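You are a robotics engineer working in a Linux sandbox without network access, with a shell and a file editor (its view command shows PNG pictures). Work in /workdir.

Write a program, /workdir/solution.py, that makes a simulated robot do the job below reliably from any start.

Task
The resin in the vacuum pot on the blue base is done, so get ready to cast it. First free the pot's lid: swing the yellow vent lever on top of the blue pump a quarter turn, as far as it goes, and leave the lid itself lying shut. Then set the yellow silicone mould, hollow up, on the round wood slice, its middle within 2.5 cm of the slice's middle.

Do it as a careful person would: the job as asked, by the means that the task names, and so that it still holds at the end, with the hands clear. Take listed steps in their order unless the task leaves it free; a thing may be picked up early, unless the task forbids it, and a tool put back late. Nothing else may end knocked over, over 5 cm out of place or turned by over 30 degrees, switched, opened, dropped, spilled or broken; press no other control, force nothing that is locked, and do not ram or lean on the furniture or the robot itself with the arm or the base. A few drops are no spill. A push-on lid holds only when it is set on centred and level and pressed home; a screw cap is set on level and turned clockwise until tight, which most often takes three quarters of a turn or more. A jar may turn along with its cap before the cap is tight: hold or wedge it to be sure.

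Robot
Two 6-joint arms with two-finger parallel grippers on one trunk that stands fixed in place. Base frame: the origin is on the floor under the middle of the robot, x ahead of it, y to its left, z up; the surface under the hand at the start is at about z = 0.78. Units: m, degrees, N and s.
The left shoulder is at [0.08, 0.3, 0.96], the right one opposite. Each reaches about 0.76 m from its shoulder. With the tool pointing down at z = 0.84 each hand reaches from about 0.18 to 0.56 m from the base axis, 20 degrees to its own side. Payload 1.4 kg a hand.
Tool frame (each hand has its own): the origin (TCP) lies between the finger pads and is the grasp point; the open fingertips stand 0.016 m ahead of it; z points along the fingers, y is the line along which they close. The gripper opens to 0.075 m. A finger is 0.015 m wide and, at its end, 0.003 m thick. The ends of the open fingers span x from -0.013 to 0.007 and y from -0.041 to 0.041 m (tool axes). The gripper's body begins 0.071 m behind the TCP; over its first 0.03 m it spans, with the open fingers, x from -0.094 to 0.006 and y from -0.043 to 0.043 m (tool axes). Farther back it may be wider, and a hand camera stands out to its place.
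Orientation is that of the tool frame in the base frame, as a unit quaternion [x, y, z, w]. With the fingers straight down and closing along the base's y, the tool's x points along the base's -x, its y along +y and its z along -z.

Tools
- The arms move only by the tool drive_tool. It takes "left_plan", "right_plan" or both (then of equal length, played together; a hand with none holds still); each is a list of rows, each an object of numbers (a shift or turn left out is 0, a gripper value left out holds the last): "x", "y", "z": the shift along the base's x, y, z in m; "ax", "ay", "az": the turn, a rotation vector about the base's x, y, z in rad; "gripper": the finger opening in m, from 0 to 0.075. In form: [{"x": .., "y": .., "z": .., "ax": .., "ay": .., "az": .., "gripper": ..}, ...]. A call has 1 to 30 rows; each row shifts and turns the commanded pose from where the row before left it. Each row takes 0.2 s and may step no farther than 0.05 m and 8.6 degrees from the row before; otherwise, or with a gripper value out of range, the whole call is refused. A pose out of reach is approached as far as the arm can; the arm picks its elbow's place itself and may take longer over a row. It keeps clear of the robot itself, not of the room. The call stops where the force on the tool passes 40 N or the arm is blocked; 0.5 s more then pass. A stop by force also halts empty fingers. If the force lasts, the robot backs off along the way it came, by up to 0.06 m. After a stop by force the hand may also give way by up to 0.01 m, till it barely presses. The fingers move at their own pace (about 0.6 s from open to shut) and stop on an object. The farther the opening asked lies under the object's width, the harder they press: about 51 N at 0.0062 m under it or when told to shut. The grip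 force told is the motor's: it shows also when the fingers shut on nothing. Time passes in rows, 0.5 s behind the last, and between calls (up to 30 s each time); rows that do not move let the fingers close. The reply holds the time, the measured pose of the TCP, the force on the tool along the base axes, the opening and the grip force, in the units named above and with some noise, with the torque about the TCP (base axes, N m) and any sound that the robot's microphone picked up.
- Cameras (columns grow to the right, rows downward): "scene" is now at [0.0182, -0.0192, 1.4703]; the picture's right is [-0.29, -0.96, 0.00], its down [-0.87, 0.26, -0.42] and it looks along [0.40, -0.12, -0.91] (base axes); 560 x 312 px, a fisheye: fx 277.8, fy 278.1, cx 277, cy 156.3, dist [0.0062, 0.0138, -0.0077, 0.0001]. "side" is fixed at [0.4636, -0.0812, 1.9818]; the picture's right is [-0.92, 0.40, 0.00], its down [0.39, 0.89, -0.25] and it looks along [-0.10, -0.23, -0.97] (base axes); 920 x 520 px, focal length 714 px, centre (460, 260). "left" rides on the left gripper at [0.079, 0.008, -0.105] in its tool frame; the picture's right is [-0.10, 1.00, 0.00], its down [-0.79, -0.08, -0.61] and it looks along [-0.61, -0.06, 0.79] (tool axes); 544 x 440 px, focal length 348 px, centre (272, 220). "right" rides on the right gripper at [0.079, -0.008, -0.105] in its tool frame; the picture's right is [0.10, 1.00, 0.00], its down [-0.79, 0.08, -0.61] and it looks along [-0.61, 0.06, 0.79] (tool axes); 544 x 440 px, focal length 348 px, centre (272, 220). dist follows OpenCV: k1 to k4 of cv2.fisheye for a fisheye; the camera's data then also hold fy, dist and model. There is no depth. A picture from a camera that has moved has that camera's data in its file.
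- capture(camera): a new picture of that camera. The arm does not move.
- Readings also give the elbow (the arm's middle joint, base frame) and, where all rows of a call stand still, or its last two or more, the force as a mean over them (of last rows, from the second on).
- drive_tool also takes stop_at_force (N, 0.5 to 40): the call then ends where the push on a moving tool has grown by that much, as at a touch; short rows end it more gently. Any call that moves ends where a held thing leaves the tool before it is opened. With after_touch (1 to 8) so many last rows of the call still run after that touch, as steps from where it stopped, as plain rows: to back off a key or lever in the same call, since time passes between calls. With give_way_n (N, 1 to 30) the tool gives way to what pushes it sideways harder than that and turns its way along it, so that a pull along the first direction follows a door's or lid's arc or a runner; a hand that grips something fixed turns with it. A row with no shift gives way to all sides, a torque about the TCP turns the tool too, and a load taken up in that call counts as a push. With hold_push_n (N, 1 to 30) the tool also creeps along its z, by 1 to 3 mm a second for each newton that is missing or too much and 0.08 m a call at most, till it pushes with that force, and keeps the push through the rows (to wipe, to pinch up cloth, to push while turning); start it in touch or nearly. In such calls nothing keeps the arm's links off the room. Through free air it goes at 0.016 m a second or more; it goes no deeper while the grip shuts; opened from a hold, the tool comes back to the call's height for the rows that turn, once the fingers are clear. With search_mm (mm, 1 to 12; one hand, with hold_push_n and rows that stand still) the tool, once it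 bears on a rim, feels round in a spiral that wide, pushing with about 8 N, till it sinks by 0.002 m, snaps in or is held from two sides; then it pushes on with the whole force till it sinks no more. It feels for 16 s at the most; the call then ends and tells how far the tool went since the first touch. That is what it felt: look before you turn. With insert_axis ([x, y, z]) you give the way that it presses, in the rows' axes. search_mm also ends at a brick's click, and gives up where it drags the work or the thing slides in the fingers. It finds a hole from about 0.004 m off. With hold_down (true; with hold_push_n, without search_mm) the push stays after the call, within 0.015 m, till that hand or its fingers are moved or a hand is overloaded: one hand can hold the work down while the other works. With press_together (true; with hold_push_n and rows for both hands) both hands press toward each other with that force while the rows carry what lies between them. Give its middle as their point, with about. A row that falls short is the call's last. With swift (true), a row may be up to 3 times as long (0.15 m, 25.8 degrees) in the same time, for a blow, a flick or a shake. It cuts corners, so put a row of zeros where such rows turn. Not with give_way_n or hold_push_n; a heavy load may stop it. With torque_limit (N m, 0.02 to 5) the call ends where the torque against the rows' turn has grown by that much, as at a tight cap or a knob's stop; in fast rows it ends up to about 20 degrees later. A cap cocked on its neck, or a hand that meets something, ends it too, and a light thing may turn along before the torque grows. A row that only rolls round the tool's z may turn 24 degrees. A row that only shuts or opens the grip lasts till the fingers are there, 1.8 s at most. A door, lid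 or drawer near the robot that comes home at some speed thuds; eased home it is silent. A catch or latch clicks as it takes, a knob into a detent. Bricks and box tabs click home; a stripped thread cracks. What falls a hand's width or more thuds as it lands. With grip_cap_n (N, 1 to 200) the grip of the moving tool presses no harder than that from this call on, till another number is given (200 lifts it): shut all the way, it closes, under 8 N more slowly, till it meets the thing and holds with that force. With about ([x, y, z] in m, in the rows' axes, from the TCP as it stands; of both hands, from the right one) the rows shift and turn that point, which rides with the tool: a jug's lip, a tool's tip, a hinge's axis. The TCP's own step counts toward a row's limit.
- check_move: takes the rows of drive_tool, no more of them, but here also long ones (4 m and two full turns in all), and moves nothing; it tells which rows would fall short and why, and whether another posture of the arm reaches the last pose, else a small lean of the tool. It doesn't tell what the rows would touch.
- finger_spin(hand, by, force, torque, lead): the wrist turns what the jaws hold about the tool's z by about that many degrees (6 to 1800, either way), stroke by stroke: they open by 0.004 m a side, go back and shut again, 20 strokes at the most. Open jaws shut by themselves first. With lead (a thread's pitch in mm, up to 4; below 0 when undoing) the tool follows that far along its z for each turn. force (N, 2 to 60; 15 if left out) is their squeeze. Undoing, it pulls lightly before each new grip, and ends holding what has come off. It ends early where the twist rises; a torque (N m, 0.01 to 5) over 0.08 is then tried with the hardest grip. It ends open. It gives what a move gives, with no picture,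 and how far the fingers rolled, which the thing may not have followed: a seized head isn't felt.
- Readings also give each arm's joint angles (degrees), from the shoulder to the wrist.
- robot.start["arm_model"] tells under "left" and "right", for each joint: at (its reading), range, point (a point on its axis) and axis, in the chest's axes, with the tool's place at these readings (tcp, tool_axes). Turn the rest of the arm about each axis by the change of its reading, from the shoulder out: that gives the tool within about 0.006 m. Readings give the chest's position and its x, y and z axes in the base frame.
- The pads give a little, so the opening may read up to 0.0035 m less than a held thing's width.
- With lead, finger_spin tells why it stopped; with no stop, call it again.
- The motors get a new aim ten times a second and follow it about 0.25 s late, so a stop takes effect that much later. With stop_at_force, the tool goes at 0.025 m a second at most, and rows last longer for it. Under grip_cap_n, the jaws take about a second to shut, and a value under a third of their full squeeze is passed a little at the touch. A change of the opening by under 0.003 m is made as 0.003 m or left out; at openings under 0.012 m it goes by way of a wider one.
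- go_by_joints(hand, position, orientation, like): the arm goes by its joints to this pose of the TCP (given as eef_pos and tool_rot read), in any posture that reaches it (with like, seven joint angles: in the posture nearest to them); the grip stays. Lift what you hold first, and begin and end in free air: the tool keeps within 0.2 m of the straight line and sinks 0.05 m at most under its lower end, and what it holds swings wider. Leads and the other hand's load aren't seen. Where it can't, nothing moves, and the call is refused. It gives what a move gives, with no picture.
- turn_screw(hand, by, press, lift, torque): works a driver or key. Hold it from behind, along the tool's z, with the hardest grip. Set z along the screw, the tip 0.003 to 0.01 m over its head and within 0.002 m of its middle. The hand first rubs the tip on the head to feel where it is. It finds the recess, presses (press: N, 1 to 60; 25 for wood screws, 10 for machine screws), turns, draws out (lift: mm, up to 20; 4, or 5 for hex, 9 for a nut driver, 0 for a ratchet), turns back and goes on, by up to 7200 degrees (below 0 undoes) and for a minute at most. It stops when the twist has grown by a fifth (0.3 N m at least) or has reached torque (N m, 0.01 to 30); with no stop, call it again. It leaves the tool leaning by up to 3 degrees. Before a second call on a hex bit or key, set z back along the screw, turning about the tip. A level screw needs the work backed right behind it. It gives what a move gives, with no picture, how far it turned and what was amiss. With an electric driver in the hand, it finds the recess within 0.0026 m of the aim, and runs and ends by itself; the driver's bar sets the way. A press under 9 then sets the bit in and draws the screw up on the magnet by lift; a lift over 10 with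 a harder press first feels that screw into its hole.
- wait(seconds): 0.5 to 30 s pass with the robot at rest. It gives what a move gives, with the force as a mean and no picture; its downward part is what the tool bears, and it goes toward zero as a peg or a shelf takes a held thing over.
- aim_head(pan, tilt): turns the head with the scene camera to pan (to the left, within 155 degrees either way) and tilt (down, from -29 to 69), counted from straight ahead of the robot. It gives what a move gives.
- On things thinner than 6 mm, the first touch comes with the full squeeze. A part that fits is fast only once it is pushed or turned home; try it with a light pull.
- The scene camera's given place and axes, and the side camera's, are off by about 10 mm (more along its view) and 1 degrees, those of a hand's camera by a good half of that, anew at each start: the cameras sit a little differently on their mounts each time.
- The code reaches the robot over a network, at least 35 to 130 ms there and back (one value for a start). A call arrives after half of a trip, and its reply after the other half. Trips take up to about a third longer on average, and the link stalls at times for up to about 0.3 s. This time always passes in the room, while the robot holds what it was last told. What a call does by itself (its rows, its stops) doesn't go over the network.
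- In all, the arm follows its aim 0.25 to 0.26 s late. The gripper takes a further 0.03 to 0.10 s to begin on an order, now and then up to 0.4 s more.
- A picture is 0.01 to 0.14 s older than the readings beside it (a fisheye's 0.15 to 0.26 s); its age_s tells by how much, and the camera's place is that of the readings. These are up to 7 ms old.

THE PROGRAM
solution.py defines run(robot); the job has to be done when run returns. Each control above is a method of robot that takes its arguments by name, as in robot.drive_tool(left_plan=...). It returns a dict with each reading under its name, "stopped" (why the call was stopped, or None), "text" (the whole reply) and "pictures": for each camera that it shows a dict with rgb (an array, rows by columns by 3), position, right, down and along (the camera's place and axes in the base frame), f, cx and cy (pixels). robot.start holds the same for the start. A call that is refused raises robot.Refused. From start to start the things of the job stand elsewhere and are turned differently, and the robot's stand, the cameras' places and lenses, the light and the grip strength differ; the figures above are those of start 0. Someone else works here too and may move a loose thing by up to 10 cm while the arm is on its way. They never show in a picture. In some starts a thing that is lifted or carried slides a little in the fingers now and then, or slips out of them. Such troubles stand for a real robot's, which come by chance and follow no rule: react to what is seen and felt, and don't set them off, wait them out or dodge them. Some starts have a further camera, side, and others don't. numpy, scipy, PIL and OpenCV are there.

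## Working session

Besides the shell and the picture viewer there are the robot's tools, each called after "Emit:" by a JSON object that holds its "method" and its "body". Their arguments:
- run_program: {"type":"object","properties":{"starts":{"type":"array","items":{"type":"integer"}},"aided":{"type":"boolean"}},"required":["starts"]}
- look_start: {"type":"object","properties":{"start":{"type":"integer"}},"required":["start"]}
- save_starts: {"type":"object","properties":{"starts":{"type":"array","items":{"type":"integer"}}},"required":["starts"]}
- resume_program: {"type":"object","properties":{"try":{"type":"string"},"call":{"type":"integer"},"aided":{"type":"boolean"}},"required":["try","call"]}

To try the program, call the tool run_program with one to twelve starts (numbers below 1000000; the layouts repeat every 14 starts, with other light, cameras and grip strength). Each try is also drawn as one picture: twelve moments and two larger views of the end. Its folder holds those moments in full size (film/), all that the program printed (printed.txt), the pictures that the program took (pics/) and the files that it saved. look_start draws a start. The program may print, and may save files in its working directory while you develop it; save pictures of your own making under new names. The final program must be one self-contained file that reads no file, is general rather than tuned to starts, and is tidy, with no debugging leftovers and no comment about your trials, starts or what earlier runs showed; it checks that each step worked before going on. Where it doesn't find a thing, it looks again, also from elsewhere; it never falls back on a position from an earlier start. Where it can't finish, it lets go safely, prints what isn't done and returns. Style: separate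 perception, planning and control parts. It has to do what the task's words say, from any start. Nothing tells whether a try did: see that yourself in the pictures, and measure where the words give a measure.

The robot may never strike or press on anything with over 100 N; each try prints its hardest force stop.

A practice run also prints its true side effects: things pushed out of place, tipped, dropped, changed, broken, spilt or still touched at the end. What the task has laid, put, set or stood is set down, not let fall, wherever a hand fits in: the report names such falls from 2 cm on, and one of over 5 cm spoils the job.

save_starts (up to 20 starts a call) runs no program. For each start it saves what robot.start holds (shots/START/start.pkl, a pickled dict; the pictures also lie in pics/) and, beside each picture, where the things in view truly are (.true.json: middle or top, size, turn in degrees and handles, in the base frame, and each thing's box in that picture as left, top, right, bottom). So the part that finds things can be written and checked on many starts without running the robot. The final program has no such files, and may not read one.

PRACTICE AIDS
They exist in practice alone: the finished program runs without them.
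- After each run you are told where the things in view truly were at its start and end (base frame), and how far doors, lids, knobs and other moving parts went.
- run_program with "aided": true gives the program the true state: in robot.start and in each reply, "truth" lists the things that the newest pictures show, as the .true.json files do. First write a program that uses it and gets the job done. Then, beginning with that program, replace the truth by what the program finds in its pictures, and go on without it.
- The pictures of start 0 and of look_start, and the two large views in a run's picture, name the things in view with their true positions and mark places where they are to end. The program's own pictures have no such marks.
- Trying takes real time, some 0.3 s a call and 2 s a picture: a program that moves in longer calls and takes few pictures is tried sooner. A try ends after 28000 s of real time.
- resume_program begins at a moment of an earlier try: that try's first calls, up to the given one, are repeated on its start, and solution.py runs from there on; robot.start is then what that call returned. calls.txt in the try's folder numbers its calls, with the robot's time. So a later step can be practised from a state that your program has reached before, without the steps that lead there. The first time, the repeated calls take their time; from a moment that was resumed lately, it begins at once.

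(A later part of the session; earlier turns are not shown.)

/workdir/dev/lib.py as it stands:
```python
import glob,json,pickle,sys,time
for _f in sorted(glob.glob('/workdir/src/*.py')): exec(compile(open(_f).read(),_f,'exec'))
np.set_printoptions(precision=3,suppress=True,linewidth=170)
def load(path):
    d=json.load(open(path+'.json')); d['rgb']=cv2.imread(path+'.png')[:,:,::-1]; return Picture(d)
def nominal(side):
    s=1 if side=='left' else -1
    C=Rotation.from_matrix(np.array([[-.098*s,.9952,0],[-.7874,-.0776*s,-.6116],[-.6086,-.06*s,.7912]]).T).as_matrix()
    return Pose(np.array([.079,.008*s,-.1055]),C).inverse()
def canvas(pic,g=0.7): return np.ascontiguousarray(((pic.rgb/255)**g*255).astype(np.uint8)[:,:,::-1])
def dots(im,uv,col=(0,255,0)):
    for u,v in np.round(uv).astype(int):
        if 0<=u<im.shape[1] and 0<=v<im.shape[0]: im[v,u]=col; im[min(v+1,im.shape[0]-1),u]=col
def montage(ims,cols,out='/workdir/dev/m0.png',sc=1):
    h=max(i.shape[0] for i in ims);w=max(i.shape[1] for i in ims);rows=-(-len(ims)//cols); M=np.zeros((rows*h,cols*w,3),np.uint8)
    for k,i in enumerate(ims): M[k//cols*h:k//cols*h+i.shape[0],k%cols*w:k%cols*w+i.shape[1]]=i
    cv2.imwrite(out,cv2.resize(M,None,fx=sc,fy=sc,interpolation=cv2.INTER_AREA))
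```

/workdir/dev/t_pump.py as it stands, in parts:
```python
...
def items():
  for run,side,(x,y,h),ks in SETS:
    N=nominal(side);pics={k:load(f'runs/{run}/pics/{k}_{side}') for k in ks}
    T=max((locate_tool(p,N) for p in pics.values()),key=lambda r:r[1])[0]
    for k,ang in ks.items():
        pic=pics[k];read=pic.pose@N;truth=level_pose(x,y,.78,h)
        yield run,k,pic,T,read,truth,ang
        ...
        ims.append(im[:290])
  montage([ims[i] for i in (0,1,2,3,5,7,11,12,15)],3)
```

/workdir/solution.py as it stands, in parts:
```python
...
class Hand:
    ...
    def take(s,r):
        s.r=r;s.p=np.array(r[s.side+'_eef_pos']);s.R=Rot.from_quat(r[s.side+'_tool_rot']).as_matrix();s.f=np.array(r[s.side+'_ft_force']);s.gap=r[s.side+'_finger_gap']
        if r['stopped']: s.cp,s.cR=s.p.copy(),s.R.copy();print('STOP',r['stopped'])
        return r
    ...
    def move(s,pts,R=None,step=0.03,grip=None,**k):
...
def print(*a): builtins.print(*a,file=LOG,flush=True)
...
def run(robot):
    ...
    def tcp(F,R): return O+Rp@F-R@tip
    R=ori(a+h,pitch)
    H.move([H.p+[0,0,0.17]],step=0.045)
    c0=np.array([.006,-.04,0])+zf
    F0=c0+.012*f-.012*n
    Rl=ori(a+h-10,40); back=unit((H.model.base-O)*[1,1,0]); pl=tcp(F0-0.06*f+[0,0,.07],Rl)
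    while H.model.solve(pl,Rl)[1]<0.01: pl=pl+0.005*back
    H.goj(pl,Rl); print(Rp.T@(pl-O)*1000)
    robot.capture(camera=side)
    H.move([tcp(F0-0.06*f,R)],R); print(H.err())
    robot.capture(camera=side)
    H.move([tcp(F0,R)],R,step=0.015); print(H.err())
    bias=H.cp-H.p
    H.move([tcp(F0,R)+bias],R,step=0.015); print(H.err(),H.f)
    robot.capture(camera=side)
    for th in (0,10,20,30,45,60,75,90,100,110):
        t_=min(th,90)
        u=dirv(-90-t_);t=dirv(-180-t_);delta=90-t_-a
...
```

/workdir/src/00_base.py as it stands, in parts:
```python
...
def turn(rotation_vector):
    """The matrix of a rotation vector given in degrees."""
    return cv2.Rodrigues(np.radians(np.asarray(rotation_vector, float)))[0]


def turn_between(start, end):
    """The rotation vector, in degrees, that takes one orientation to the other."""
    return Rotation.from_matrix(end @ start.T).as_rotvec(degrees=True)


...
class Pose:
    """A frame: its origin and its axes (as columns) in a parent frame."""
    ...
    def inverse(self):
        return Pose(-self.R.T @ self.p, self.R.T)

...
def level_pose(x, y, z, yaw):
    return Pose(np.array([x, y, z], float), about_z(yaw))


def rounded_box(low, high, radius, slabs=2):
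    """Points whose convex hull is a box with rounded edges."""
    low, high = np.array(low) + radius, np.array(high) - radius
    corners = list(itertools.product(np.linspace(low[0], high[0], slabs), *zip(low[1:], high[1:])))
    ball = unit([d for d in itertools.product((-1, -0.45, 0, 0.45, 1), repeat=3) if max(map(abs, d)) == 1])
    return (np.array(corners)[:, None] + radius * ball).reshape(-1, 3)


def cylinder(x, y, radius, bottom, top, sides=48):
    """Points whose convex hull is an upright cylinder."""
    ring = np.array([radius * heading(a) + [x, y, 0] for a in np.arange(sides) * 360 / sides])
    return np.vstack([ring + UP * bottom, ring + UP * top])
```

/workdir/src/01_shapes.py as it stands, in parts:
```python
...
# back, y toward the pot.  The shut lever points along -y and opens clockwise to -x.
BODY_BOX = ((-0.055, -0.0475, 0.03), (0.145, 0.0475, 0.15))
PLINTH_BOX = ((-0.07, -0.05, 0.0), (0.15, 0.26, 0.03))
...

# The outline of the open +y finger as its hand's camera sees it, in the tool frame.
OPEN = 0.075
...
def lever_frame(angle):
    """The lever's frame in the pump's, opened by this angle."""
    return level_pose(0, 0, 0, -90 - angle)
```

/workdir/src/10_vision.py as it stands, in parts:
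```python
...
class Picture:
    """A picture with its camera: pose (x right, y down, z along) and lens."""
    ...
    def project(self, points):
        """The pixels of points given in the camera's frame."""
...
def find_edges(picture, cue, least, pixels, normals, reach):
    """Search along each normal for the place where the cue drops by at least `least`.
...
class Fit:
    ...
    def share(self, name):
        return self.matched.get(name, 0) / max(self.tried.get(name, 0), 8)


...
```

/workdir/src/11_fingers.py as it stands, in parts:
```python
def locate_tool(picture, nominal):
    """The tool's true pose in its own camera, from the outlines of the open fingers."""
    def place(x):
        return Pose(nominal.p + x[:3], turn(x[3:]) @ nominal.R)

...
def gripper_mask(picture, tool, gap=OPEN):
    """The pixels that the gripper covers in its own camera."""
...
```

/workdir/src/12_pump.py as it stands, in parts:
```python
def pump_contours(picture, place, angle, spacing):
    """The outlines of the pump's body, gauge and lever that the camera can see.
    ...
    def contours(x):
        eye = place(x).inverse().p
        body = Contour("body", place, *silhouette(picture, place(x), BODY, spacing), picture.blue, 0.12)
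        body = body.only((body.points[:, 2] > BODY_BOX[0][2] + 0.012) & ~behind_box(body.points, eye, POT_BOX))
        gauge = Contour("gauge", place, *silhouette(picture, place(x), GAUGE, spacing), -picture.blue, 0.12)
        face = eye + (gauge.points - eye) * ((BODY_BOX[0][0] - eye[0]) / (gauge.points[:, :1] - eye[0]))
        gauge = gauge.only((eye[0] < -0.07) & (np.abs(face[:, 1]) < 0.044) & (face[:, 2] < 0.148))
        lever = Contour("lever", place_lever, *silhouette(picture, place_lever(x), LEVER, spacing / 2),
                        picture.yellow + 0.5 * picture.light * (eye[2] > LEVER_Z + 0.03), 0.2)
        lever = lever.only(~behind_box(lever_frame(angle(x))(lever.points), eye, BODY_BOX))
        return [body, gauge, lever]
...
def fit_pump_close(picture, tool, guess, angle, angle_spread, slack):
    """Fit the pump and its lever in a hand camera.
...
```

View /workdir/dev/m0.png

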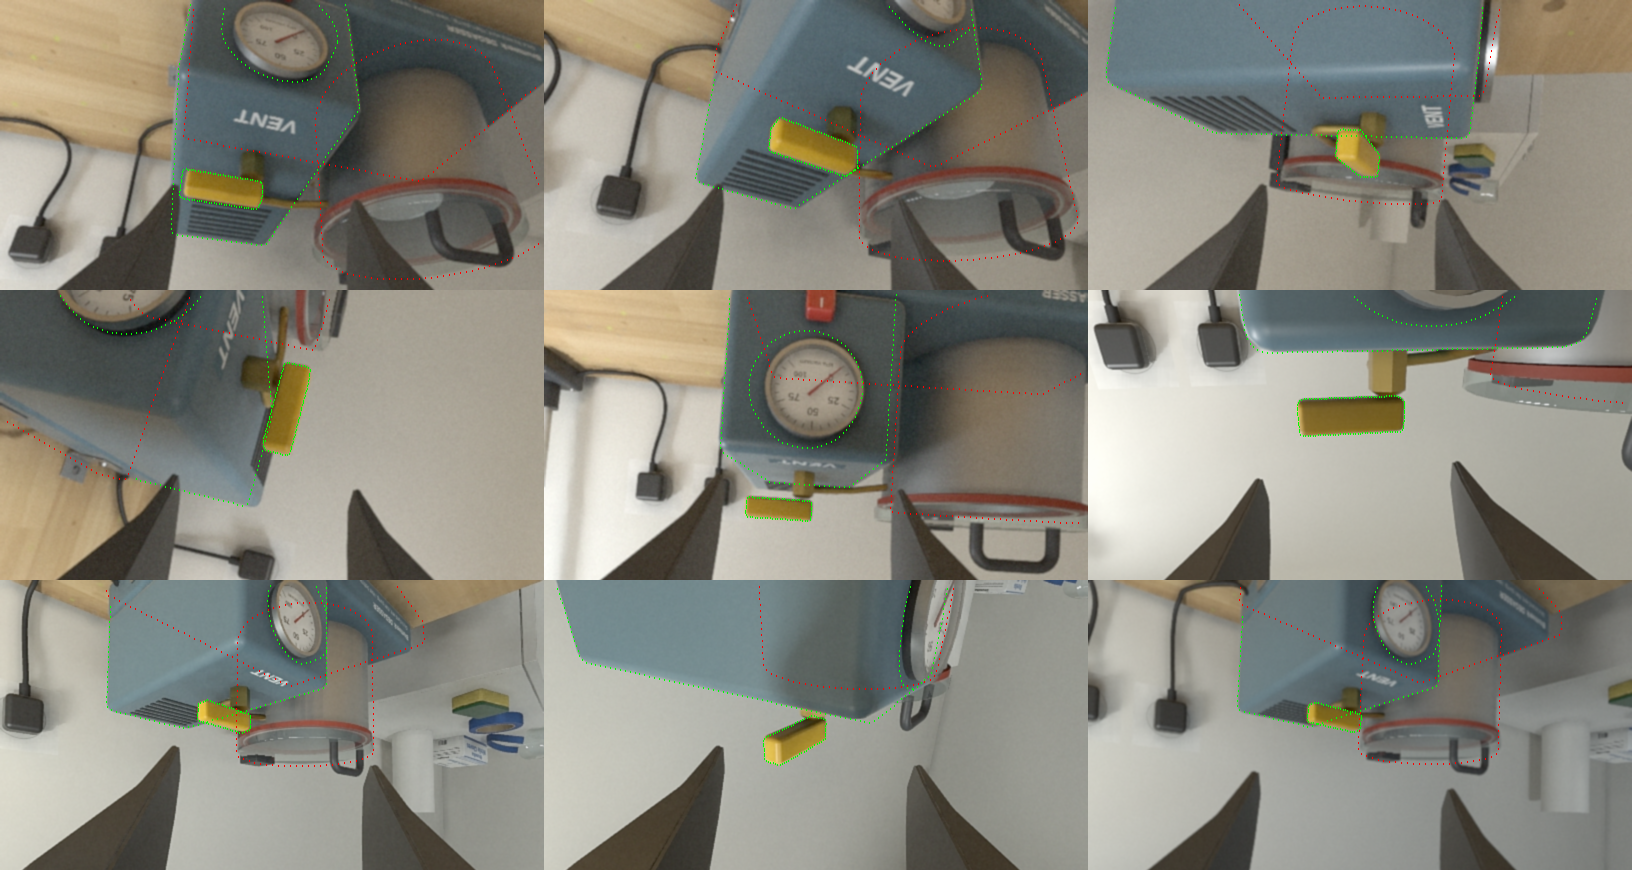

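```bash
cd /workdir/dev; cat > t_dims.py <<'E'
import lib
from lib import *
from t_pump import items
from scipy.optimize import least_squares
from scipy.sparse import lil_matrix
names='xf xb w zt r gR gz gx lL lw lh lr'.split()
m=np.array([-.057,.15,.05,.15,.005,.028,.117,-.066,.0245,.0063,.0074,.002])
def boxes(m):
    xf,xb,w,zt,r,gR,gz,gx,lL,lw,lh,lr=m
    return dict(body=(np.array([xf,-w,.03]),np.array([xb,w,zt]),r),lever=(np.array([.017-lL,-lw,.179-lh]),np.array([.017+lL,lw,.179+lh]),lr))
def setm(m):
    b=boxes(m);lib.BODY_BOX=b['body'][:2];lib.BODY=rounded_box(*b['body'],slabs=5);lib.LEVER=rounded_box(*b['lever'])
    lib.GAUGE=cylinder(0,m[6],m[5],m[7],m[0])[:,[2,0,1]]
def remap(name,p,m0,m):
    if name=='gauge':
        return np.c_[m[0]+(p[:,0]-m0[0])*(m[7]-m[0])/(m0[7]-m0[0]),p[:,1]*m[5]/m0[5],m[6]+(p[:,2]-m0[6])*m[5]/m0[5]]
    lo,hi,r=boxes(m0)[name];l2,h2,r2=boxes(m)[name];q=np.clip(p,lo+r,hi-r)
    return l2+r2+(q-lo-r)/(hi-lo-2*r)*(h2-l2-2*r2)+(p-q)*r2/r
I=list(items());X=np.zeros((len(I),6))
def pose(it,x):
    run,k,pic,T,read,truth,ang=it
    return T@Pose(read.p+x[:3],turn(x[3:])@read.R).inverse()@truth
setm(m)
for i,it in enumerate(I):
    run,k,pic,T,read,truth,ang=it
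    P,a,fit=fit_pump_close(pic,T,pose(it,X[i]),ang,.1,0.01);tool=truth@P.inverse()@T;X[i]=np.r_[tool.p-read.p,turn_between(read.R,tool.R)]
for reach in (10,8,6,4,3,3):
    setm(m);data=[]
    for it,x in zip(I,X):
        run,k,pic,T,read,truth,ang=it;P=pose(it,x);hid=gripper_mask(pic,T);D=[]
        for c in pump_contours(pic,lambda x:P,lambda x:ang,6)(0):
            if not len(c.points): continue
            px=pic.project(c.place(0)(c.points));e,g=find_edges(pic,c.cue,c.least,px,c.normals,reach);u,v=px.round().astype(int).T;g&=~hid[v,u]
            D.append((c.name,c.points[g],c.normals[g],e[g]))
        data.append(D)
    m0=m.copy()
    def f(z):
        mm=z[:12]/1000;out=[]
        for it,x,D in zip(I,z[12:].reshape(-1,6),data):
            P=pose(it,np.r_[x[:3]/1000,x[3:]])
            for n,p,nn,e in D:
                q=remap(n,p,m0,mm)
                if n=='lever': q=lever_frame(it[6])(q)
                d=np.sum((it[2].project(P(q))-e)*nn,1);s=max(.6,reach/5);out.append(np.sign(d)*np.sqrt(np.log1p((d/s)**2))*.5)
            out.append(x[:3]/5);out.append(x[3:]/4)
        return np.concatenate(out)
    r=least_squares(f,np.r_[m*1000,(X*[1000,1000,1000,1,1,1]).ravel()],max_nfev=12)
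    m=r.x[:12]/1000;X=r.x[12:].reshape(-1,6)/[1000,1000,1000,1,1,1];print(reach,round(r.cost,1),dict(zip(names,(m*1000).round(1).tolist())))
for it,x in zip(I,X): print(it[0],it[1],(it[5].R.T@x[:3]*1000).round(1),(it[5].R.T@x[3:]).round(1))
E
python3 t_dims.py
```

```text
10 172.3 {'xf': -59.0, 'xb': 157.1, 'w': 54.3, 'zt': 150.1, 'r': 8.6, 'gR': 27.6, 'gz': 112.4, 'gx': -67.4, 'lL': 24.5, 'lw': 5.7, 'lh': 7.6, 'lr': 2.5}
8 177.0 {'xf': -59.1, 'xb': 157.3, 'w': 54.4, 'zt': 150.0, 'r': 8.2, 'gR': 27.6, 'gz': 112.3, 'gx': -67.7, 'lL': 24.4, 'lw': 5.6, 'lh': 7.6, 'lr': 2.5}
6 171.5 {'xf': -59.3, 'xb': 157.2, 'w': 54.4, 'zt': 150.0, 'r': 8.2, 'gR': 27.7, 'gz': 112.3, 'gx': -67.9, 'lL': 24.4, 'lw': 5.6, 'lh': 7.6, 'lr': 2.4}
4 186.6 {'xf': -59.2, 'xb': 157.3, 'w': 54.3, 'zt': 150.1, 'r': 8.2, 'gR': 27.7, 'gz': 112.3, 'gx': -68.1, 'lL': 24.5, 'lw': 5.7, 'lh': 7.6, 'lr': 2.4}
3 212.1 {'xf': -59.2, 'xb': 157.5, 'w': 54.4, 'zt': 150.1, 'r': 8.2, 'gR': 27.7, 'gz': 112.4, 'gx': -68.1, 'lL': 24.5, 'lw': 5.7, 'lh': 7.6, 'lr': 2.5}
3 211.8 {'xf': -59.2, 'xb': 157.5, 'w': 54.4, 'zt': 150.1, 'r': 8.2, 'gR': 27.7, 'gz': 112.4, 'gx': -68.2, 'lL': 24.5, 'lw': 5.7, 'lh': 7.6, 'lr': 2.4}
003_start9 004 [ 1.4 -0.2 -0.5] [1.  0.3 0.8]
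003_start9 006 [ 2.1 -1.   0.3] [0.7 0.  0.2]
003_start9 009 [ 0.7 -0.8  2. ] [ 0.3 -0.7  0.1]
003_start9 011 [-2.4 -2.9  2. ] [ 0.7 -0.4  1.6]
003_start9 013 [-2.7 -7.4  3.5] [-0.2 -0.1  2.9]
003_start9 015 [ 0.9 -0.6  2.8] [1.1 0.7 0.3]
005_start1 003 [ 6.8  0.9 11.8] [-4.9  1.1 -1.4]
005_start1 005 [11.2  3.3 25.4] [-6.3  0.8 -1. ]
005_start1 009 [ 3.8  5.9 -1.3] [-2.9  1.8  0.1]
005_start1 023 [7.7 4.4 1.1] [-2.7  0.8 -0.9]
005_start1 026 [ 8.6  7.6 -3.7] [-2.5  1.9 -0.7]
005_start3 003 [-0.8 -1.4 -7. ] [1.7 5.  0.1]
005_start3 005 [ -1.   -5.6 -11.6] [0.3 5.4 2.5]
005_start3 009 [ -0.3  -9.8 -10.2] [0.6 5.1 2.3]
005_start3 026 [ -0.4  -6.  -10.6] [0.2 5.  2.5]
005_start10 003 [-1.6  4.1  1.8] [ 1.5  2.  -2.1]
005_start10 005 [-5.9  0.2  0.8] [2.3 3.1 0.2]
005_start10 009 [-4.1 -3.2 -0.1] [2.4 3.  0.1]
004_start0 003 [ 0.3  2.2 -3.3] [ 2.   2.7 -1.9]
004_start0 005 [ 0.5  0.4 -0.1] [ 1.4  3.  -1.8]
004_start0 009 [ 1.6  0.9 -0.3] [ 1.2  3.  -1.1]
```

```bash
cd /workdir/src; python3 - <<'E'
s=open('01_shapes.py').read()
a=s.index('BODY_BOX =');b=s.index('# The outline of the open')
s=s[:a]+'''BODY_BOX = ((-0.0598, -0.0549, 0.03), (0.159, 0.0549, 0.15))
PLINTH_BOX = ((-0.07, -0.06, 0.0), (0.17, 0.27, 0.03))
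POT_BOX = ((-0.045, 0.065, 0.03), (0.17, 0.255, 0.22))
LEVER_REACH, LEVER_TAIL, LEVER_HALF_WIDTH, LEVER_Z = 0.0418, 0.0078, 0.0058, 0.179
LEVER_TRAVEL = 90.0
BODY = rounded_box(*BODY_BOX, 0.008, slabs=5)
PLINTH = rounded_box(*PLINTH_BOX, 0.004)
POT = cylinder(0.05, 0.16, 0.085, 0.03, 0.175)
GAUGE = cylinder(0.0, 0.112, 0.028, -0.0688, -0.0598)[:, [2, 0, 1]]
LEVER = rounded_box((-LEVER_TAIL, -LEVER_HALF_WIDTH, LEVER_Z - 0.0077),
                    (LEVER_REACH, LEVER_HALF_WIDTH, LEVER_Z + 0.0077), 0.0025)

'''+s[b:]
open('01_shapes.py','w').write(s)
s=open('12_pump.py').read()
s=s.replace("(np.abs(face[:, 1]) < 0.044)","(np.abs(face[:, 1]) < 0.05)")
open('12_pump.py','w').write(s)
E
cd ../dev; sed -i 's/(0,1,2,3,5,7,11,12,15)/(0,3,5,7,8,10,11,13,19)/' t_pump.py; python3 t_pump.py
```

```text
003_start9 004 [-0.6 -0.6  0.8] [0.9 0.3 0.9] -0.7 {'body': (75, 88), 'gauge': (23, 41), 'lever': (66, 66)} 0.05
003_start9 006 [ 0.4 -1.8  1.3] [ 0.8 -0.   0.1] 0.2 {'body': (69, 80), 'gauge': (9, 18), 'lever': (76, 76)} 0.03
003_start9 009 [ 0.4 -3.2  2.6] [ 0.4 -0.7  0.2] -0.6 {'body': (79, 97), 'lever': (44, 48)} 0.04
003_start9 011 [ 7.1 -1.1  1.5] [ 0.1 -0.7  1.5] -4.8 {'body': (22, 47), 'gauge': (22, 22), 'lever': (46, 82)} 0.03
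003_start9 013 [-4.4 -8.6  2.6] [-0.1  0.2  2.9] -1.3 {'body': (72, 90), 'gauge': (28, 69), 'lever': (30, 37)} 0.05
003_start9 015 [-1.3 -0.6  3.9] [1.1 1.2 0.3] -1.9 {'body': (40, 87), 'gauge': (48, 52), 'lever': (56, 56)} 0.05
005_start1 003 [ 4.5  1.  12.6] [-4.9  1.  -1.3] 0.4 {'body': (50, 58), 'lever': (59, 62)} 0.04
005_start1 005 [ 9.9  2.9 25.3] [-6.2  0.9 -0.8] 0.1 {'body': (63, 73), 'gauge': (13, 19), 'lever': (85, 91)} 0.05
005_start1 009 [7.6 7.3 1.1] [-2.3  1.3 -1.7] 0.4 {'body': (65, 81), 'gauge': (74, 74), 'lever': (55, 55)} 0.1
005_start1 023 [6.5 4.6 0.7] [-2.7  1.2 -1. ] 90.9 {'body': (51, 79), 'gauge': (70, 81), 'lever': (20, 31)} 0.03
005_start1 026 [ 6.7  7.7 -3.8] [-2.5  2.2 -0.8] 90.0 {'body': (63, 81), 'gauge': (49, 50), 'lever': (30, 43)} 0.05
005_start3 003 [-3.2 -3.6 -6.2] [1.8 4.9 0.1] -0.7 {'body': (58, 71), 'gauge': (25, 30), 'lever': (45, 46)} 0.04
005_start3 005 [ -2.1  -7.1 -11.9] [0.1 5.5 2.4] 0.2 {'body': (76, 91), 'gauge': (18, 23), 'lever': (57, 59)} 0.05
005_start3 009 [ -1.1 -10.9 -10.7] [0.2 5.1 2.4] 0.4 {'body': (72, 97), 'gauge': (15, 24), 'lever': (59, 59)} 0.05
005_start3 026 [ -1.9  -7.5 -11.1] [0.2 5.  2.5] 0.5 {'body': (67, 68), 'gauge': (45, 47), 'lever': (27, 27)} 0.06
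005_start10 003 [-4.1  1.5  3.8] [ 1.4  2.2 -2. ] -2.8 {'body': (52, 66), 'gauge': (18, 31), 'lever': (46, 46)} 0.02
005_start10 005 [-7.2 -0.9  0.4] [2.  3.1 0.2] 0.7 {'body': (67, 89), 'gauge': (26, 36), 'lever': (42, 42)} 0.05
005_start10 009 [-5.2 -3.9 -0.7] [2.1 2.8 0.3] 1.0 {'body': (68, 112), 'gauge': (22, 32), 'lever': (32, 34)} 0.05
004_start0 003 [-1.  -0.4 -2.3] [ 2.1  2.7 -1.9] -0.2 {'body': (61, 72), 'gauge': (1, 8), 'lever': (46, 46)} 0.06
004_start0 005 [-0.7 -2.2 -0.3] [ 1.5  2.9 -1.8] 0.1 {'body': (54, 101), 'gauge': (1, 22), 'lever': (44, 46)} 0.02
004_start0 009 [-2.5 -4.7 -0.7] [ 2.   2.7 -3.3] 0.7 {'body': (29, 91), 'gauge': (11, 18), 'lever': (55, 67)} 0.04
```

View /workdir/dev/m0.png

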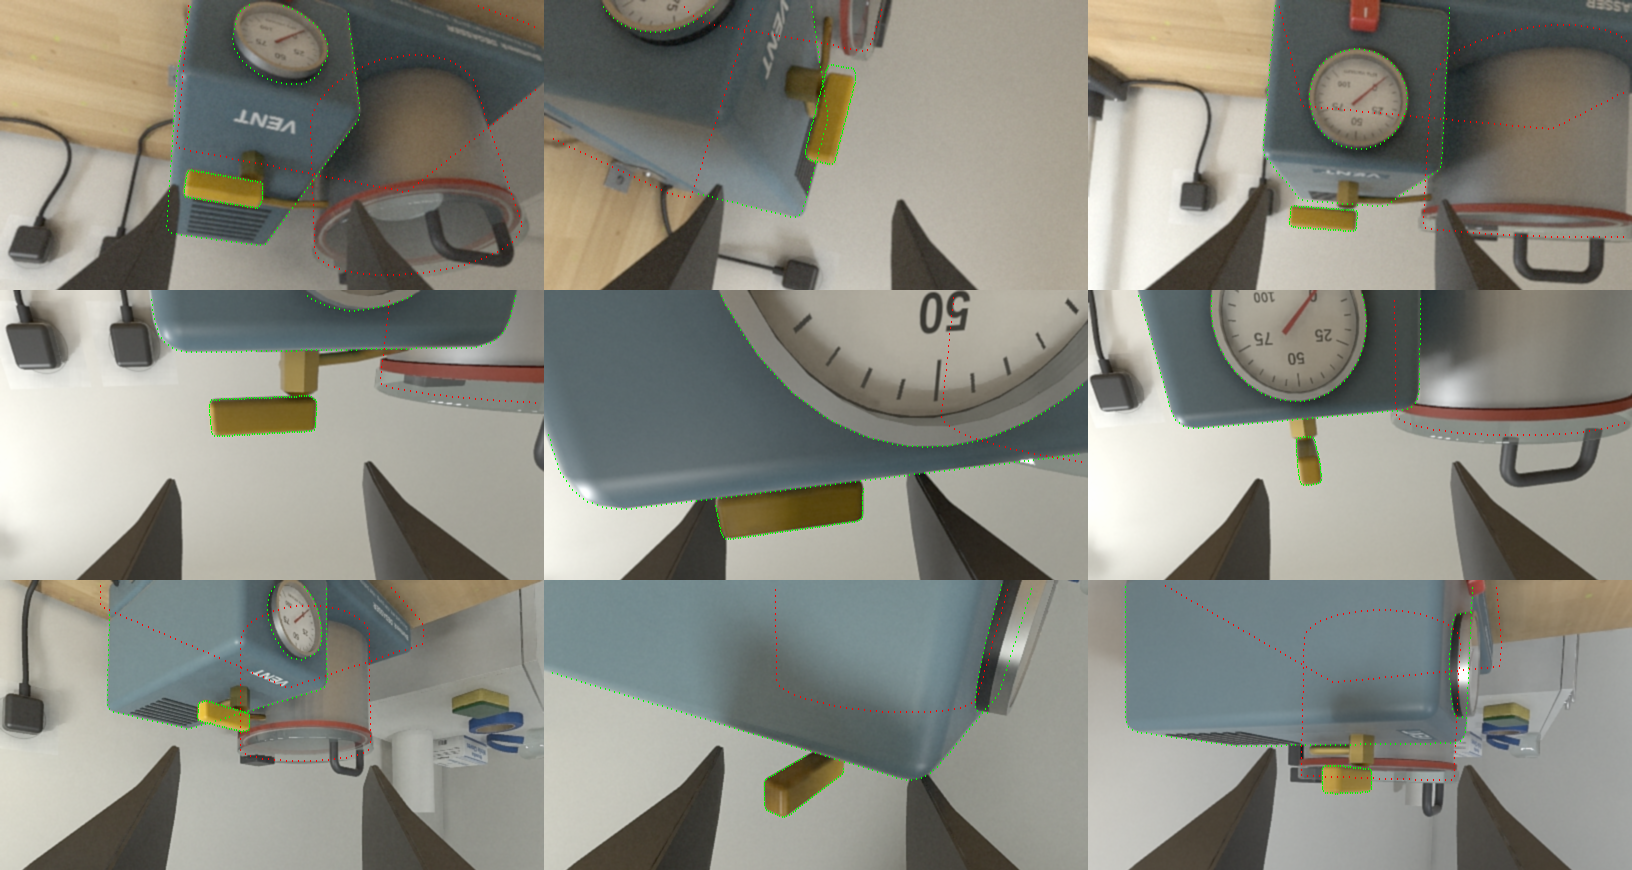

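```bash
cd /workdir; cat runs/005_start1/pics/005_left.json; echo; head -8 runs/005_start1/calls.txt | tr '\n' ';'; cp solution.py dev/exp_push.py; python3 - <<'E'
s=open('dev/exp_push.py').read()
a=s.index("    H.move([tcp(F0-0.06*f,R)],R)")
s=s[:a]+'''    def cap(tag):
        c=robot.capture(camera=side)['pictures'][side]; REC.append((tag,c,H.r[side+'_eef_pos'],H.r[side+'_tool_rot'],H.r[side+'_joint angles'],H.cp.copy(),H.f))
    REC=[]
    P=tcp(F0-0.06*f,R)
    H.move([P],R); cap('arrive')
    H.take(robot.wait(seconds=1.5)); cap('wait')
    H.move([P-[0,0,.015]]); cap('down15')
    H.move([P]); cap('up to 0')
    H.move([P+[0,0,.02]]); cap('up20')
    H.move([P]); cap('down to 0')
    H.move([P+Rp@f*0.02]); cap('fwd20')
    H.move([P+Rp@f*0.04]); cap('fwd40')
    H.move([P+Rp@f*0.04-Rp@n*0.015]); cap('right15')
    H.move([P+Rp@f*0.04]); cap('left')
    H.move([P+Rp@f*0.02]); cap('back')
    pickle.dump((side,O,h,REC),open('rec.pkl','wb'))
'''
open('solution.py','w').write(s)
E
```

```text
{"position": [0.5698, 0.5227, 0.8989], "right": [-0.976, -0.1879, 0.1104], "down": [0.1826, -0.4279, 0.8851], "along": [-0.119, 0.884, 0.4519], "f": 347.8, "cx": 272.0, "cy": 220.0, "age_s": 0.035}
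1 1.4 s drive_tool;2 3.0 s go_by_joints;3 3.1 s capture;4 4.8 s drive_tool;5 4.9 s capture;6 6.3 s drive_tool;7 7.1 s drive_tool;8 7.2 s capture;
```

Emit:
{"method": "run_program", "body": {"starts": [1,3], "aided": true}}

```text
start 1: the program ran to its end; ended at 16 s after 25 calls; force stops 0; side effects: vent valve is still touched; picture: runs/006_start1/film.png
truly, at the start (base frame, m): vent valve middle [0.545, 0.7, 0.959], turned to 0.0 degrees (shut 0.0, open 90.0); yellow silicone mould middle [0.381, 0.172, 0.788], turned -136.0 degrees; large wood slice face top [0.294, 0.327, 0.794], turned 138.0 degrees; plastic cup middle [0.368, 0.75, 0.871], turned 0.0 degrees; degasser lid middle [0.368, 0.754, 0.954], turned to -0.0 degrees (shut 0.0, open 100.0); sponge middle [-0.06, 0.63, 0.816]; rough wood slice middle [0.294, 0.327, 0.787], turned -172.0 degrees
truly, at the end (base frame, m): vent valve middle [0.545, 0.699, 0.959], turned to 3.8 degrees (shut 0.0, open 90.0); yellow silicone mould middle [0.381, 0.172, 0.788], turned -136.0 degrees; large wood slice face top [0.294, 0.327, 0.794], turned 138.0 degrees; degasser lid middle [0.368, 0.754, 0.954], turned to -0.0 degrees (shut 0.0, open 100.0); plastic cup middle [0.368, 0.75, 0.871], turned 0.0 degrees; vacuum degasser plug middle [0.64, 0.947, 0.93], turned 0.0 degrees; vacuum degasser cord middle [0.628, 0.904, 0.815]; kitchen scale middle [0.71, 0.521, 0.789], turned 2.0 degrees; work lamp plug middle [0.73, 0.947, 0.93], turned 0.0 degrees; work lamp cord middle [0.752, 0.924, 0.816]; wooden stirring stick middle [0.928, 0.765, 0.784], turned 86.0 degrees
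truly, parts that move: vent valve turns from 0 (shut) to 90 (open) degrees: 0 at the start, 0 to 3.8 on the way, 3.8 at the end; degasser lid turns from 0 (shut) to 100 (open) degrees: -0 at the start, -0 to -0 on the way, -0 at the end; vacuum gauge needle turns from 0 (shut) to 275 (open) degrees: -0 at the start, -0 to -0 on the way, -0 at the end

start 3: the program ran to its end; ended at 15 s after 25 calls; force stops 0; side effects: none; picture: runs/006_start3/film.png
truly, at the start (base frame, m): vent valve middle [0.75, 0.005, 0.959], turned to 0.0 degrees (shut 0.0, open 90.0); yellow silicone mould middle [0.23, 0.075, 0.788], turned 70.0 degrees; large wood slice face top [0.247, 0.209, 0.794], turned -96.0 degrees; kitchen scale tare button middle [0.441, -0.152, 0.799], slid to -0.0 (shut 0.0, open 0.002); big rusty nail middle [0.506, -0.432, 0.786], turned -97.0 degrees; rusty nail middle [0.553, -0.38, 0.785], turned -73.0 degrees; rough wood slice middle [0.247, 0.209, 0.787], turned -46.0 degrees; rusty nail middle [0.508, -0.465, 0.785], turned 34.0 degrees; big rusty nail middle [0.484, -0.479, 0.786], turned 124.0 degrees; rusty nail middle [0.532, -0.484, 0.785], turned -117.0 degrees; rusty nail middle [0.618, -0.383, 0.785], turned -45.0 degrees; compass middle [0.546, -0.484, 0.79], turned -73.0 degrees; kitchen scale middle [0.525, -0.094, 0.789], turned -88.0 degrees; dry piece of bark middle [0.631, -0.438, 0.786], turned -90.0 degrees; resin-wet nail middle [0.52, -0.629, 0.792], turned -90.0 degrees; resin-wet nail middle [0.515, -0.631, 0.792], turned 91.0 degrees
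truly, at the end (base frame, m): vent valve middle [0.75, 0.005, 0.959], turned to 0.0 degrees (shut 0.0, open 90.0); yellow silicone mould middle [0.23, 0.075, 0.788], turned 70.0 degrees; large wood slice face top [0.247, 0.209, 0.794], turned -96.0 degrees; vacuum gauge needle middle [0.684, 0.026, 0.888], turned to -0.0 degrees (shut 0.0, open 275.0); vacuum pump switch middle [0.685, 0.022, 0.838], turned to -14.0 degrees (shut -14.0, open 14.0); rough wood slice middle [0.247, 0.209, 0.787], turned -46.0 degrees; kitchen scale middle [0.525, -0.094, 0.789], turned -88.0 degrees; degasser lid middle [0.804, 0.182, 0.954], turned to -0.0 degrees (shut 0.0, open 100.0); plastic cup middle [0.8, 0.182, 0.871], turned -90.0 degrees; vacuum degasser cord middle [0.954, -0.078, 0.815]; vacuum degasser plug middle [0.997, -0.09, 0.93], turned -90.0 degrees; work lamp plug middle [0.997, -0.18, 0.93], turned -90.0 degrees; kitchen scale tare button middle [0.441, -0.152, 0.799], slid to -0.0 (shut 0.0, open 0.002); work lamp cord middle [0.974, -0.202, 0.816]; wooden stirring stick middle [0.815, -0.378, 0.784], turned -4.0 degrees; wooden stirring stick middle [0.815, -0.397, 0.784], turned 1.0 degrees
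truly, parts that move: vent valve turns from 0 (shut) to 90 (open) degrees: 0 at the start, 0 to 0 on the way, 0 at the end; kitchen scale tare button slides from 0 (shut) to 2 (open) mm: -0 at the start, -0 to -0 on the way, -0 at the end; vacuum pump switch turns from -14 (shut) to 14 (open) degrees: -14 at the start, -14 to -14 on the way, -14 at the end; degasser lid turns from 0 (shut) to 100 (open) degrees: -0 at the start, -0 to -0 on the way, -0 at the end; work lamp arm turns from 0 (shut) to -75 (open) degrees: 0 at the start, 0 to 0 on the way, 0 at the end; vacuum gauge needle turns from 0 (shut) to 275 (open) degrees: -0 at the start, -0 to -0 on the way, -0 at the end; work lamp switch turns from -14 (shut) to 14 (open) degrees: 14 at the start, 14 to 14 on the way, 14 at the end
```

```bash
cd /workdir/dev; cat > t_play.py <<'E'
from lib import *
ims=[]
for run in ('006_start1','006_start3'):
    side,O,h,REC=pickle.load(open(f'runs/{run}/rec.pkl','rb'));N=nominal(side);truth=level_pose(O[0],O[1],.78,h)
    T=max((locate_tool(Picture(r[1]),N) for r in REC),key=lambda r:r[1])[0]
    for tag,c,p,q,j,cp,f in REC:
        pic=Picture(c);read=pic.pose@N;guess=T@read.inverse()@truth
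        P,a,fit=fit_pump_close(pic,T,guess,0,3,0.015);tool=truth@P.inverse()@T
        print(f'{tag:10s}','read-cmd',(truth.R.T@(read.p-cp)*1000).round(1),'true-read',(truth.R.T@(tool.p-read.p)*1000).round(1),(truth.R.T@turn_between(read.R,tool.R)).round(1),round(a,1),[round(fit.share(n),2) for n in fit.tried],'F',f)
        if run[-1]=='1': ims.append(canvas(pic)[:260])
montage(ims[:8],4,sc=.6)
E
python3 t_play.py
```

```text
arrive     read-cmd [ 3.4 -0.5 -0.1] true-read [ 9.7  3.8 15.7] [-5.4  1.2 -0.8] 0.1 [0.75, 0.83, 0.92] F [ 3.8 -0.2  1.6]
wait       read-cmd [ 2.9 -0.4 -2. ] true-read [ 7.4 11.3 -3.2] [-2.4  2.2 -0.7] 0.4 [0.84, 1.0, 0.87] F [5.6 1.1 1.2]
down15     read-cmd [2.9 0.1 6.7] true-read [ 6.6 12.5 -8.6] [-1.   2.4 -0.5] -0.6 [0.72, 1.0, 0.85] F [-0.4  0.4  1.9]
up to 0    read-cmd [ 2.6 -0.1  4.9] true-read [ 7.6 10.  -2.1] [-2.5  2.2 -0.7] 0.2 [0.71, 1.0, 0.9] F [-0.4 -0.3 -0.3]
up20       read-cmd [ 2.7  2.5 -8.8] true-read [ 8.1  6.6 12.4] [-4.9  1.4 -0.8] -0.1 [0.84, 0.7, 0.92] F [-0.9  0.2  0.3]
down to 0  read-cmd [ 1.9  1.2 -1.1] true-read [  4.8  16.1 -11.9] [-1.1  2.8 -0.9] 0.7 [0.84, 1.0, 0.83] F [ 7.1  1.3 -1.3]
fwd20      read-cmd [-0.2 -0.9  7.3] true-read [  2.6  16.2 -22.3] [ 0.7  3.1 -1.5] -0.0 [0.73, 1.0, 0.86] F [-2.2 -0.8 -0.3]
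fwd40      read-cmd [-0.7  2.9  1.5] true-read [ 6.7  8.6 -1.4] [-2.2  1.7 -1.6] 0.7 [0.82, 1.0, 1.0] F [-1.7 -1.5 -0.3]
right15    read-cmd [-0.   6.5 -4.7] true-read [11.7  0.5 21.4] [-5.7  0.2 -1.4] 0.6 [0.95, 0.76, 0.77] F [-6.1 -3.   0.9]
left       read-cmd [-0.6  2.7  7.7] true-read [ 4.8 13.1  9.9] [-4.   0.9 -1.4] 0.3 [0.95, 1.0, 0.94] F [ 7.3  1.7 -0.3]
back       read-cmd [ 8.6  9.5 16. ] true-read [10.1  9.6  0.2] [-2.4  1.8 -0.7] 4.0 [0.96, 1.0, 0.92] F [-11.9  -0.4   0.3]
arrive     read-cmd [-1.4  1.8 -0.4] true-read [-2.  -6.6 -9.6] [0.1 5.1 2.6] 0.2 [0.8, 0.83, 0.93] F [-12.1  -2.3   0.9]
wait       read-cmd [-1.3  1.7 -0.2] true-read [-1.7 -6.3 -9.1] [0.1 5.1 2.6] 0.2 [0.82, 0.83, 0.97] F [-6.8 -1.3 -0.4]
down15     read-cmd [ 1.   2.7 10.8] true-read [-1.3 -6.6 -8.8] [0.1 5.  2.5] 0.3 [0.79, 0.87, 1.0] F [-2.7 -0.6  1.7]
up to 0    read-cmd [-0.6  2.4 -7.5] true-read [-1.5 -6.7 -9.9] [0.2 5.1 2.4] 0.4 [0.77, 0.88, 1.0] F [-7.  -1.4 -2.1]
up20       read-cmd [ -1.1   2.2 -15.4] true-read [ -1.5  -7.  -11.1] [0.2 5.2 2.5] 0.2 [0.84, 0.82, 0.97] F [-4.2 -0.2 -3.1]
down to 0  read-cmd [1.1 2.4 9.1] true-read [-1.3 -6.6 -9.4] [0.  5.1 2.6] 0.2 [0.86, 0.84, 0.97] F [1.3 1.7 0.6]
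fwd20      read-cmd [-1.6 -1.4  6.7] true-read [ -0.2 -10.5  -9.6] [-0.   5.   2.5] 0.1 [0.79, 0.84, 0.95] F [-13.8  -3.    0.9]
fwd40      read-cmd [-0.8  0.   7.3] true-read [ -0.2  -9.8 -10. ] [0.1 5.  2.6] 0.2 [0.76, 0.8, 1.0] F [-14.7  -5.    1. ]
right15    read-cmd [-1.9  4.2  7.7] true-read [ -1.5  -6.8 -10.1] [0.2 5.1 2.7] 0.3 [0.78, 0.45, 1.0] F [-13.6  -2.5  -0.5]
left       read-cmd [ 1.  -2.7 -9.3] true-read [ -0.5 -10.7 -11.4] [0.2 5.1 2.4] 0.4 [0.68, 0.81, 1.0] F [14.8  3.4 -2.2]
back       read-cmd [-1.4  4.1 -9.3] true-read [ -1.6  -6.2 -10.8] [0.2 5.1 2.6] 0.4 [0.66, 0.85, 1.0] F [12.9  3.5 -2.3]
```

View /workdir/dev/m0.png

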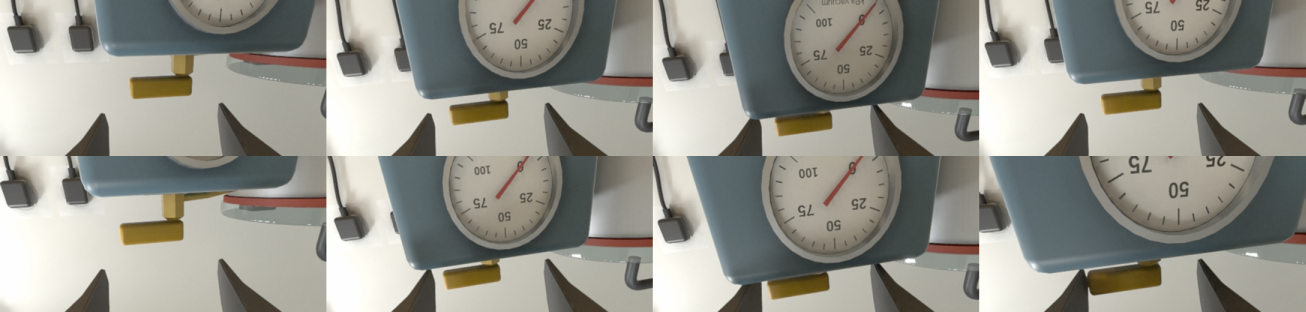

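```bash
cd /workdir; python3 - <<'E'
s=open('solution.py').read()
a=s.index("    H.move([P],R); cap('arrive')")
s=s[:a]+'''    def burst(n):
        for i in range(n): cap('b')
    burst(5)
    H.move([P-Rp@f*0.01],R); burst(8)
    H.take(robot.wait(seconds=1.0)); cap('wait'); burst(4)
    H.take(robot.wait(seconds=3.0)); cap('wait'); burst(4)
    H.move([H.cp+[0,0,.02]],step=0.004); cap('slowup'); burst(5)
    pickle.dump((side,O,h,REC),open('rec.pkl','wb'))
'''
open('solution.py','w').write(s)
E
```

```text
(no output)
```

Emit:
{"method": "run_program", "body": {"starts": [1,15], "aided": true}}

```text
start 1: the program ran to its end; ended at 15 s after 36 calls; force stops 0; side effects: none; picture: runs/007_start1/film.png
truly, at the start (base frame, m): vent valve middle [0.545, 0.7, 0.959], turned to 0.0 degrees (shut 0.0, open 90.0); yellow silicone mould middle [0.381, 0.172, 0.788], turned -136.0 degrees; large wood slice face top [0.294, 0.327, 0.794], turned 138.0 degrees; plastic cup middle [0.368, 0.75, 0.871], turned 0.0 degrees; degasser lid middle [0.368, 0.754, 0.954], turned to -0.0 degrees (shut 0.0, open 100.0); sponge middle [-0.06, 0.63, 0.816]; rough wood slice middle [0.294, 0.327, 0.787], turned -172.0 degrees
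truly, at the end (base frame, m): vent valve middle [0.545, 0.7, 0.959], turned to 0.0 degrees (shut 0.0, open 90.0); yellow silicone mould middle [0.381, 0.172, 0.788], turned -136.0 degrees; large wood slice face top [0.294, 0.327, 0.794], turned 138.0 degrees; vacuum gauge needle middle [0.524, 0.634, 0.888], turned to -0.0 degrees (shut 0.0, open 275.0); degasser lid middle [0.368, 0.754, 0.954], turned to -0.0 degrees (shut 0.0, open 100.0); plastic cup middle [0.368, 0.75, 0.871], turned 0.0 degrees; kitchen scale middle [0.71, 0.521, 0.789], turned 2.0 degrees; vacuum degasser cord middle [0.628, 0.904, 0.815]; vacuum degasser plug middle [0.64, 0.947, 0.93], turned 0.0 degrees; work lamp plug middle [0.73, 0.947, 0.93], turned 0.0 degrees; work lamp cord middle [0.752, 0.924, 0.816]; rough wood slice middle [0.294, 0.327, 0.787], turned -172.0 degrees; wooden stirring stick middle [0.928, 0.765, 0.784], turned 86.0 degrees
truly, parts that move: vent valve turns from 0 (shut) to 90 (open) degrees: 0 at the start, 0 to 0 on the way, 0 at the end; degasser lid turns from 0 (shut) to 100 (open) degrees: -0 at the start, -0 to -0 on the way, -0 at the end; vacuum gauge needle turns from 0 (shut) to 275 (open) degrees: -0 at the start, -0 to -0 on the way, -0 at the end

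start 15: the program ran to its end; ended at 13 s after 36 calls; force stops 0; side effects: none; picture: runs/007_start15/film.png
truly, at the start (base frame, m): vent valve middle [0.545, 0.7, 0.959], turned to 0.0 degrees (shut 0.0, open 90.0); yellow silicone mould middle [0.381, 0.172, 0.788], turned -136.0 degrees; large wood slice face top [0.294, 0.327, 0.794], turned 138.0 degrees; plastic cup middle [0.368, 0.75, 0.871], turned 0.0 degrees; degasser lid middle [0.368, 0.754, 0.954], turned to -0.0 degrees (shut 0.0, open 100.0); sponge middle [-0.06, 0.63, 0.816]; vacuum pump switch middle [0.528, 0.635, 0.838], turned to -14.0 degrees (shut -14.0, open 14.0); rough wood slice middle [0.294, 0.327, 0.787], turned -172.0 degrees
truly, at the end (base frame, m): vent valve middle [0.545, 0.7, 0.959], turned to 0.0 degrees (shut 0.0, open 90.0); yellow silicone mould middle [0.381, 0.172, 0.788], turned -136.0 degrees; large wood slice face top [0.294, 0.327, 0.794], turned 138.0 degrees; vacuum gauge needle middle [0.524, 0.634, 0.888], turned to -0.0 degrees (shut 0.0, open 275.0); vacuum pump switch middle [0.528, 0.635, 0.838], turned to -14.0 degrees (shut -14.0, open 14.0); degasser lid middle [0.368, 0.754, 0.954], turned to -0.0 degrees (shut 0.0, open 100.0); plastic cup middle [0.368, 0.75, 0.871], turned 0.0 degrees; kitchen scale middle [0.71, 0.521, 0.789], turned 2.0 degrees; vacuum degasser cord middle [0.628, 0.904, 0.815]; vacuum degasser plug middle [0.64, 0.947, 0.93], turned 0.0 degrees; kitchen scale tare button middle [0.768, 0.437, 0.799], slid to -0.0 (shut 0.0, open 0.002); work lamp plug middle [0.73, 0.947, 0.93], turned 0.0 degrees; work lamp cord middle [0.752, 0.924, 0.816]; rough wood slice middle [0.294, 0.327, 0.787],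 turned -172.0 degrees; rusty nail middle [0.93, 0.503, 0.785], turned 17.0 degrees; wooden stirring stick middle [0.928, 0.765, 0.784], turned 86.0 degrees
truly, parts that move: vent valve turns from 0 (shut) to 90 (open) degrees: 0 at the start, 0 to 0 on the way, 0 at the end; degasser lid turns from 0 (shut) to 100 (open) degrees: -0 at the start, -0 to -0 on the way, -0 at the end; vacuum pump switch turns from -14 (shut) to 14 (open) degrees: -14 at the start, -14 to -14 on the way, -14 at the end; kitchen scale tare button slides from 0 (shut) to 2 (open) mm: -0 at the start, -0 to -0 on the way, -0 at the end; vacuum gauge needle turns from 0 (shut) to 275 (open) degrees: -0 at the start, -0 to -0 on the way, -0 at the end
```

```bash
cd /workdir/dev; cat > t_play.py <<'E'
from lib import *
for run in sys.argv[1:]:
    side,O,h,REC=pickle.load(open(f'runs/{run}/rec.pkl','rb'));N=nominal(side);truth=level_pose(O[0],O[1],.78,h)
    T=max((locate_tool(Picture(r[1]),N) for r in REC[:6]),key=lambda r:r[1])[0]
    ts=[float(l.split()[1]) for l in open(f'runs/{run}/calls.txt') if 'capture' in l][1:];out=[]
    for t,(tag,c,p,q,j,cp,f) in zip(ts,REC):
        pic=Picture(c);read=pic.pose@N;guess=T@read.inverse()@truth
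        P,a,fit=fit_pump_close(pic,T,guess,0,3,0.015);tool=truth@P.inverse()@T
        out.append(f"{'' if tag=='b' else chr(10)+tag} t{t-c['age_s']:.2f} r{(read.p[2]-cp[2])*1000:.0f} e{(tool.p[2]-read.p[2])*1000:.0f}|")
    print(run,''.join(out))
E
python3 t_play.py 007_start1 007_start15
```

```text
007_start1  t3.18 r5 e7| t3.36 r5 e4| t3.46 r3 e1| t3.56 r3 e-1| t3.68 r3 e-1| t5.45 r-4 e31| t5.57 r-7 e35| t5.68 r-14 e39| t5.76 r-17 e39| t5.98 r-17 e36| t6.05 r-16 e32| t6.16 r-16 e28| t6.38 r-16 e22|
wait t8.08 r-13 e-5| t8.18 r-13 e-5| t8.25 r-13 e-5| t8.45 r-13 e-5| t8.57 r-13 e-5|
wait t12.27 r-13 e-5| t12.37 r-13 e-5| t12.56 r-13 e-5| t12.65 r-13 e-5| t12.77 r-13 e-5|
slowup t14.17 r-23 e-5| t14.25 r-23 e-5| t14.37 r-23 e-5| t14.46 r-23 e-5| t14.67 r-23 e-5| t14.78 r-23 e-5|
007_start15  t2.97 r4 e13| t3.07 r4 e11| t3.07 r5 e8| t3.17 r5 e7| t3.26 r4 e4| t5.17 r-0 e30| t5.26 r0 e29| t5.26 r-0 e27| t5.36 r-1 e24| t5.46 r-1 e22| t5.57 r-1 e19| t5.57 r-1 e16| t5.67 r-1 e14|
wait t7.27 r-3 e-4| t7.37 r-3 e-4| t7.47 r-3 e-4| t7.46 r-3 e-4| t7.56 r-3 e-4|
wait t11.17 r-3 e-4| t11.26 r-3 e-4| t11.35 r-3 e-4| t11.45 r-3 e-4| t11.48 r-3 e-4|
slowup t12.76 r-25 e-5| t12.76 r-25 e-5| t12.87 r-25 e-5| t12.96 r-25 e-5| t13.06 r-25 e-5| t13.06 r-25 e-5|
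```

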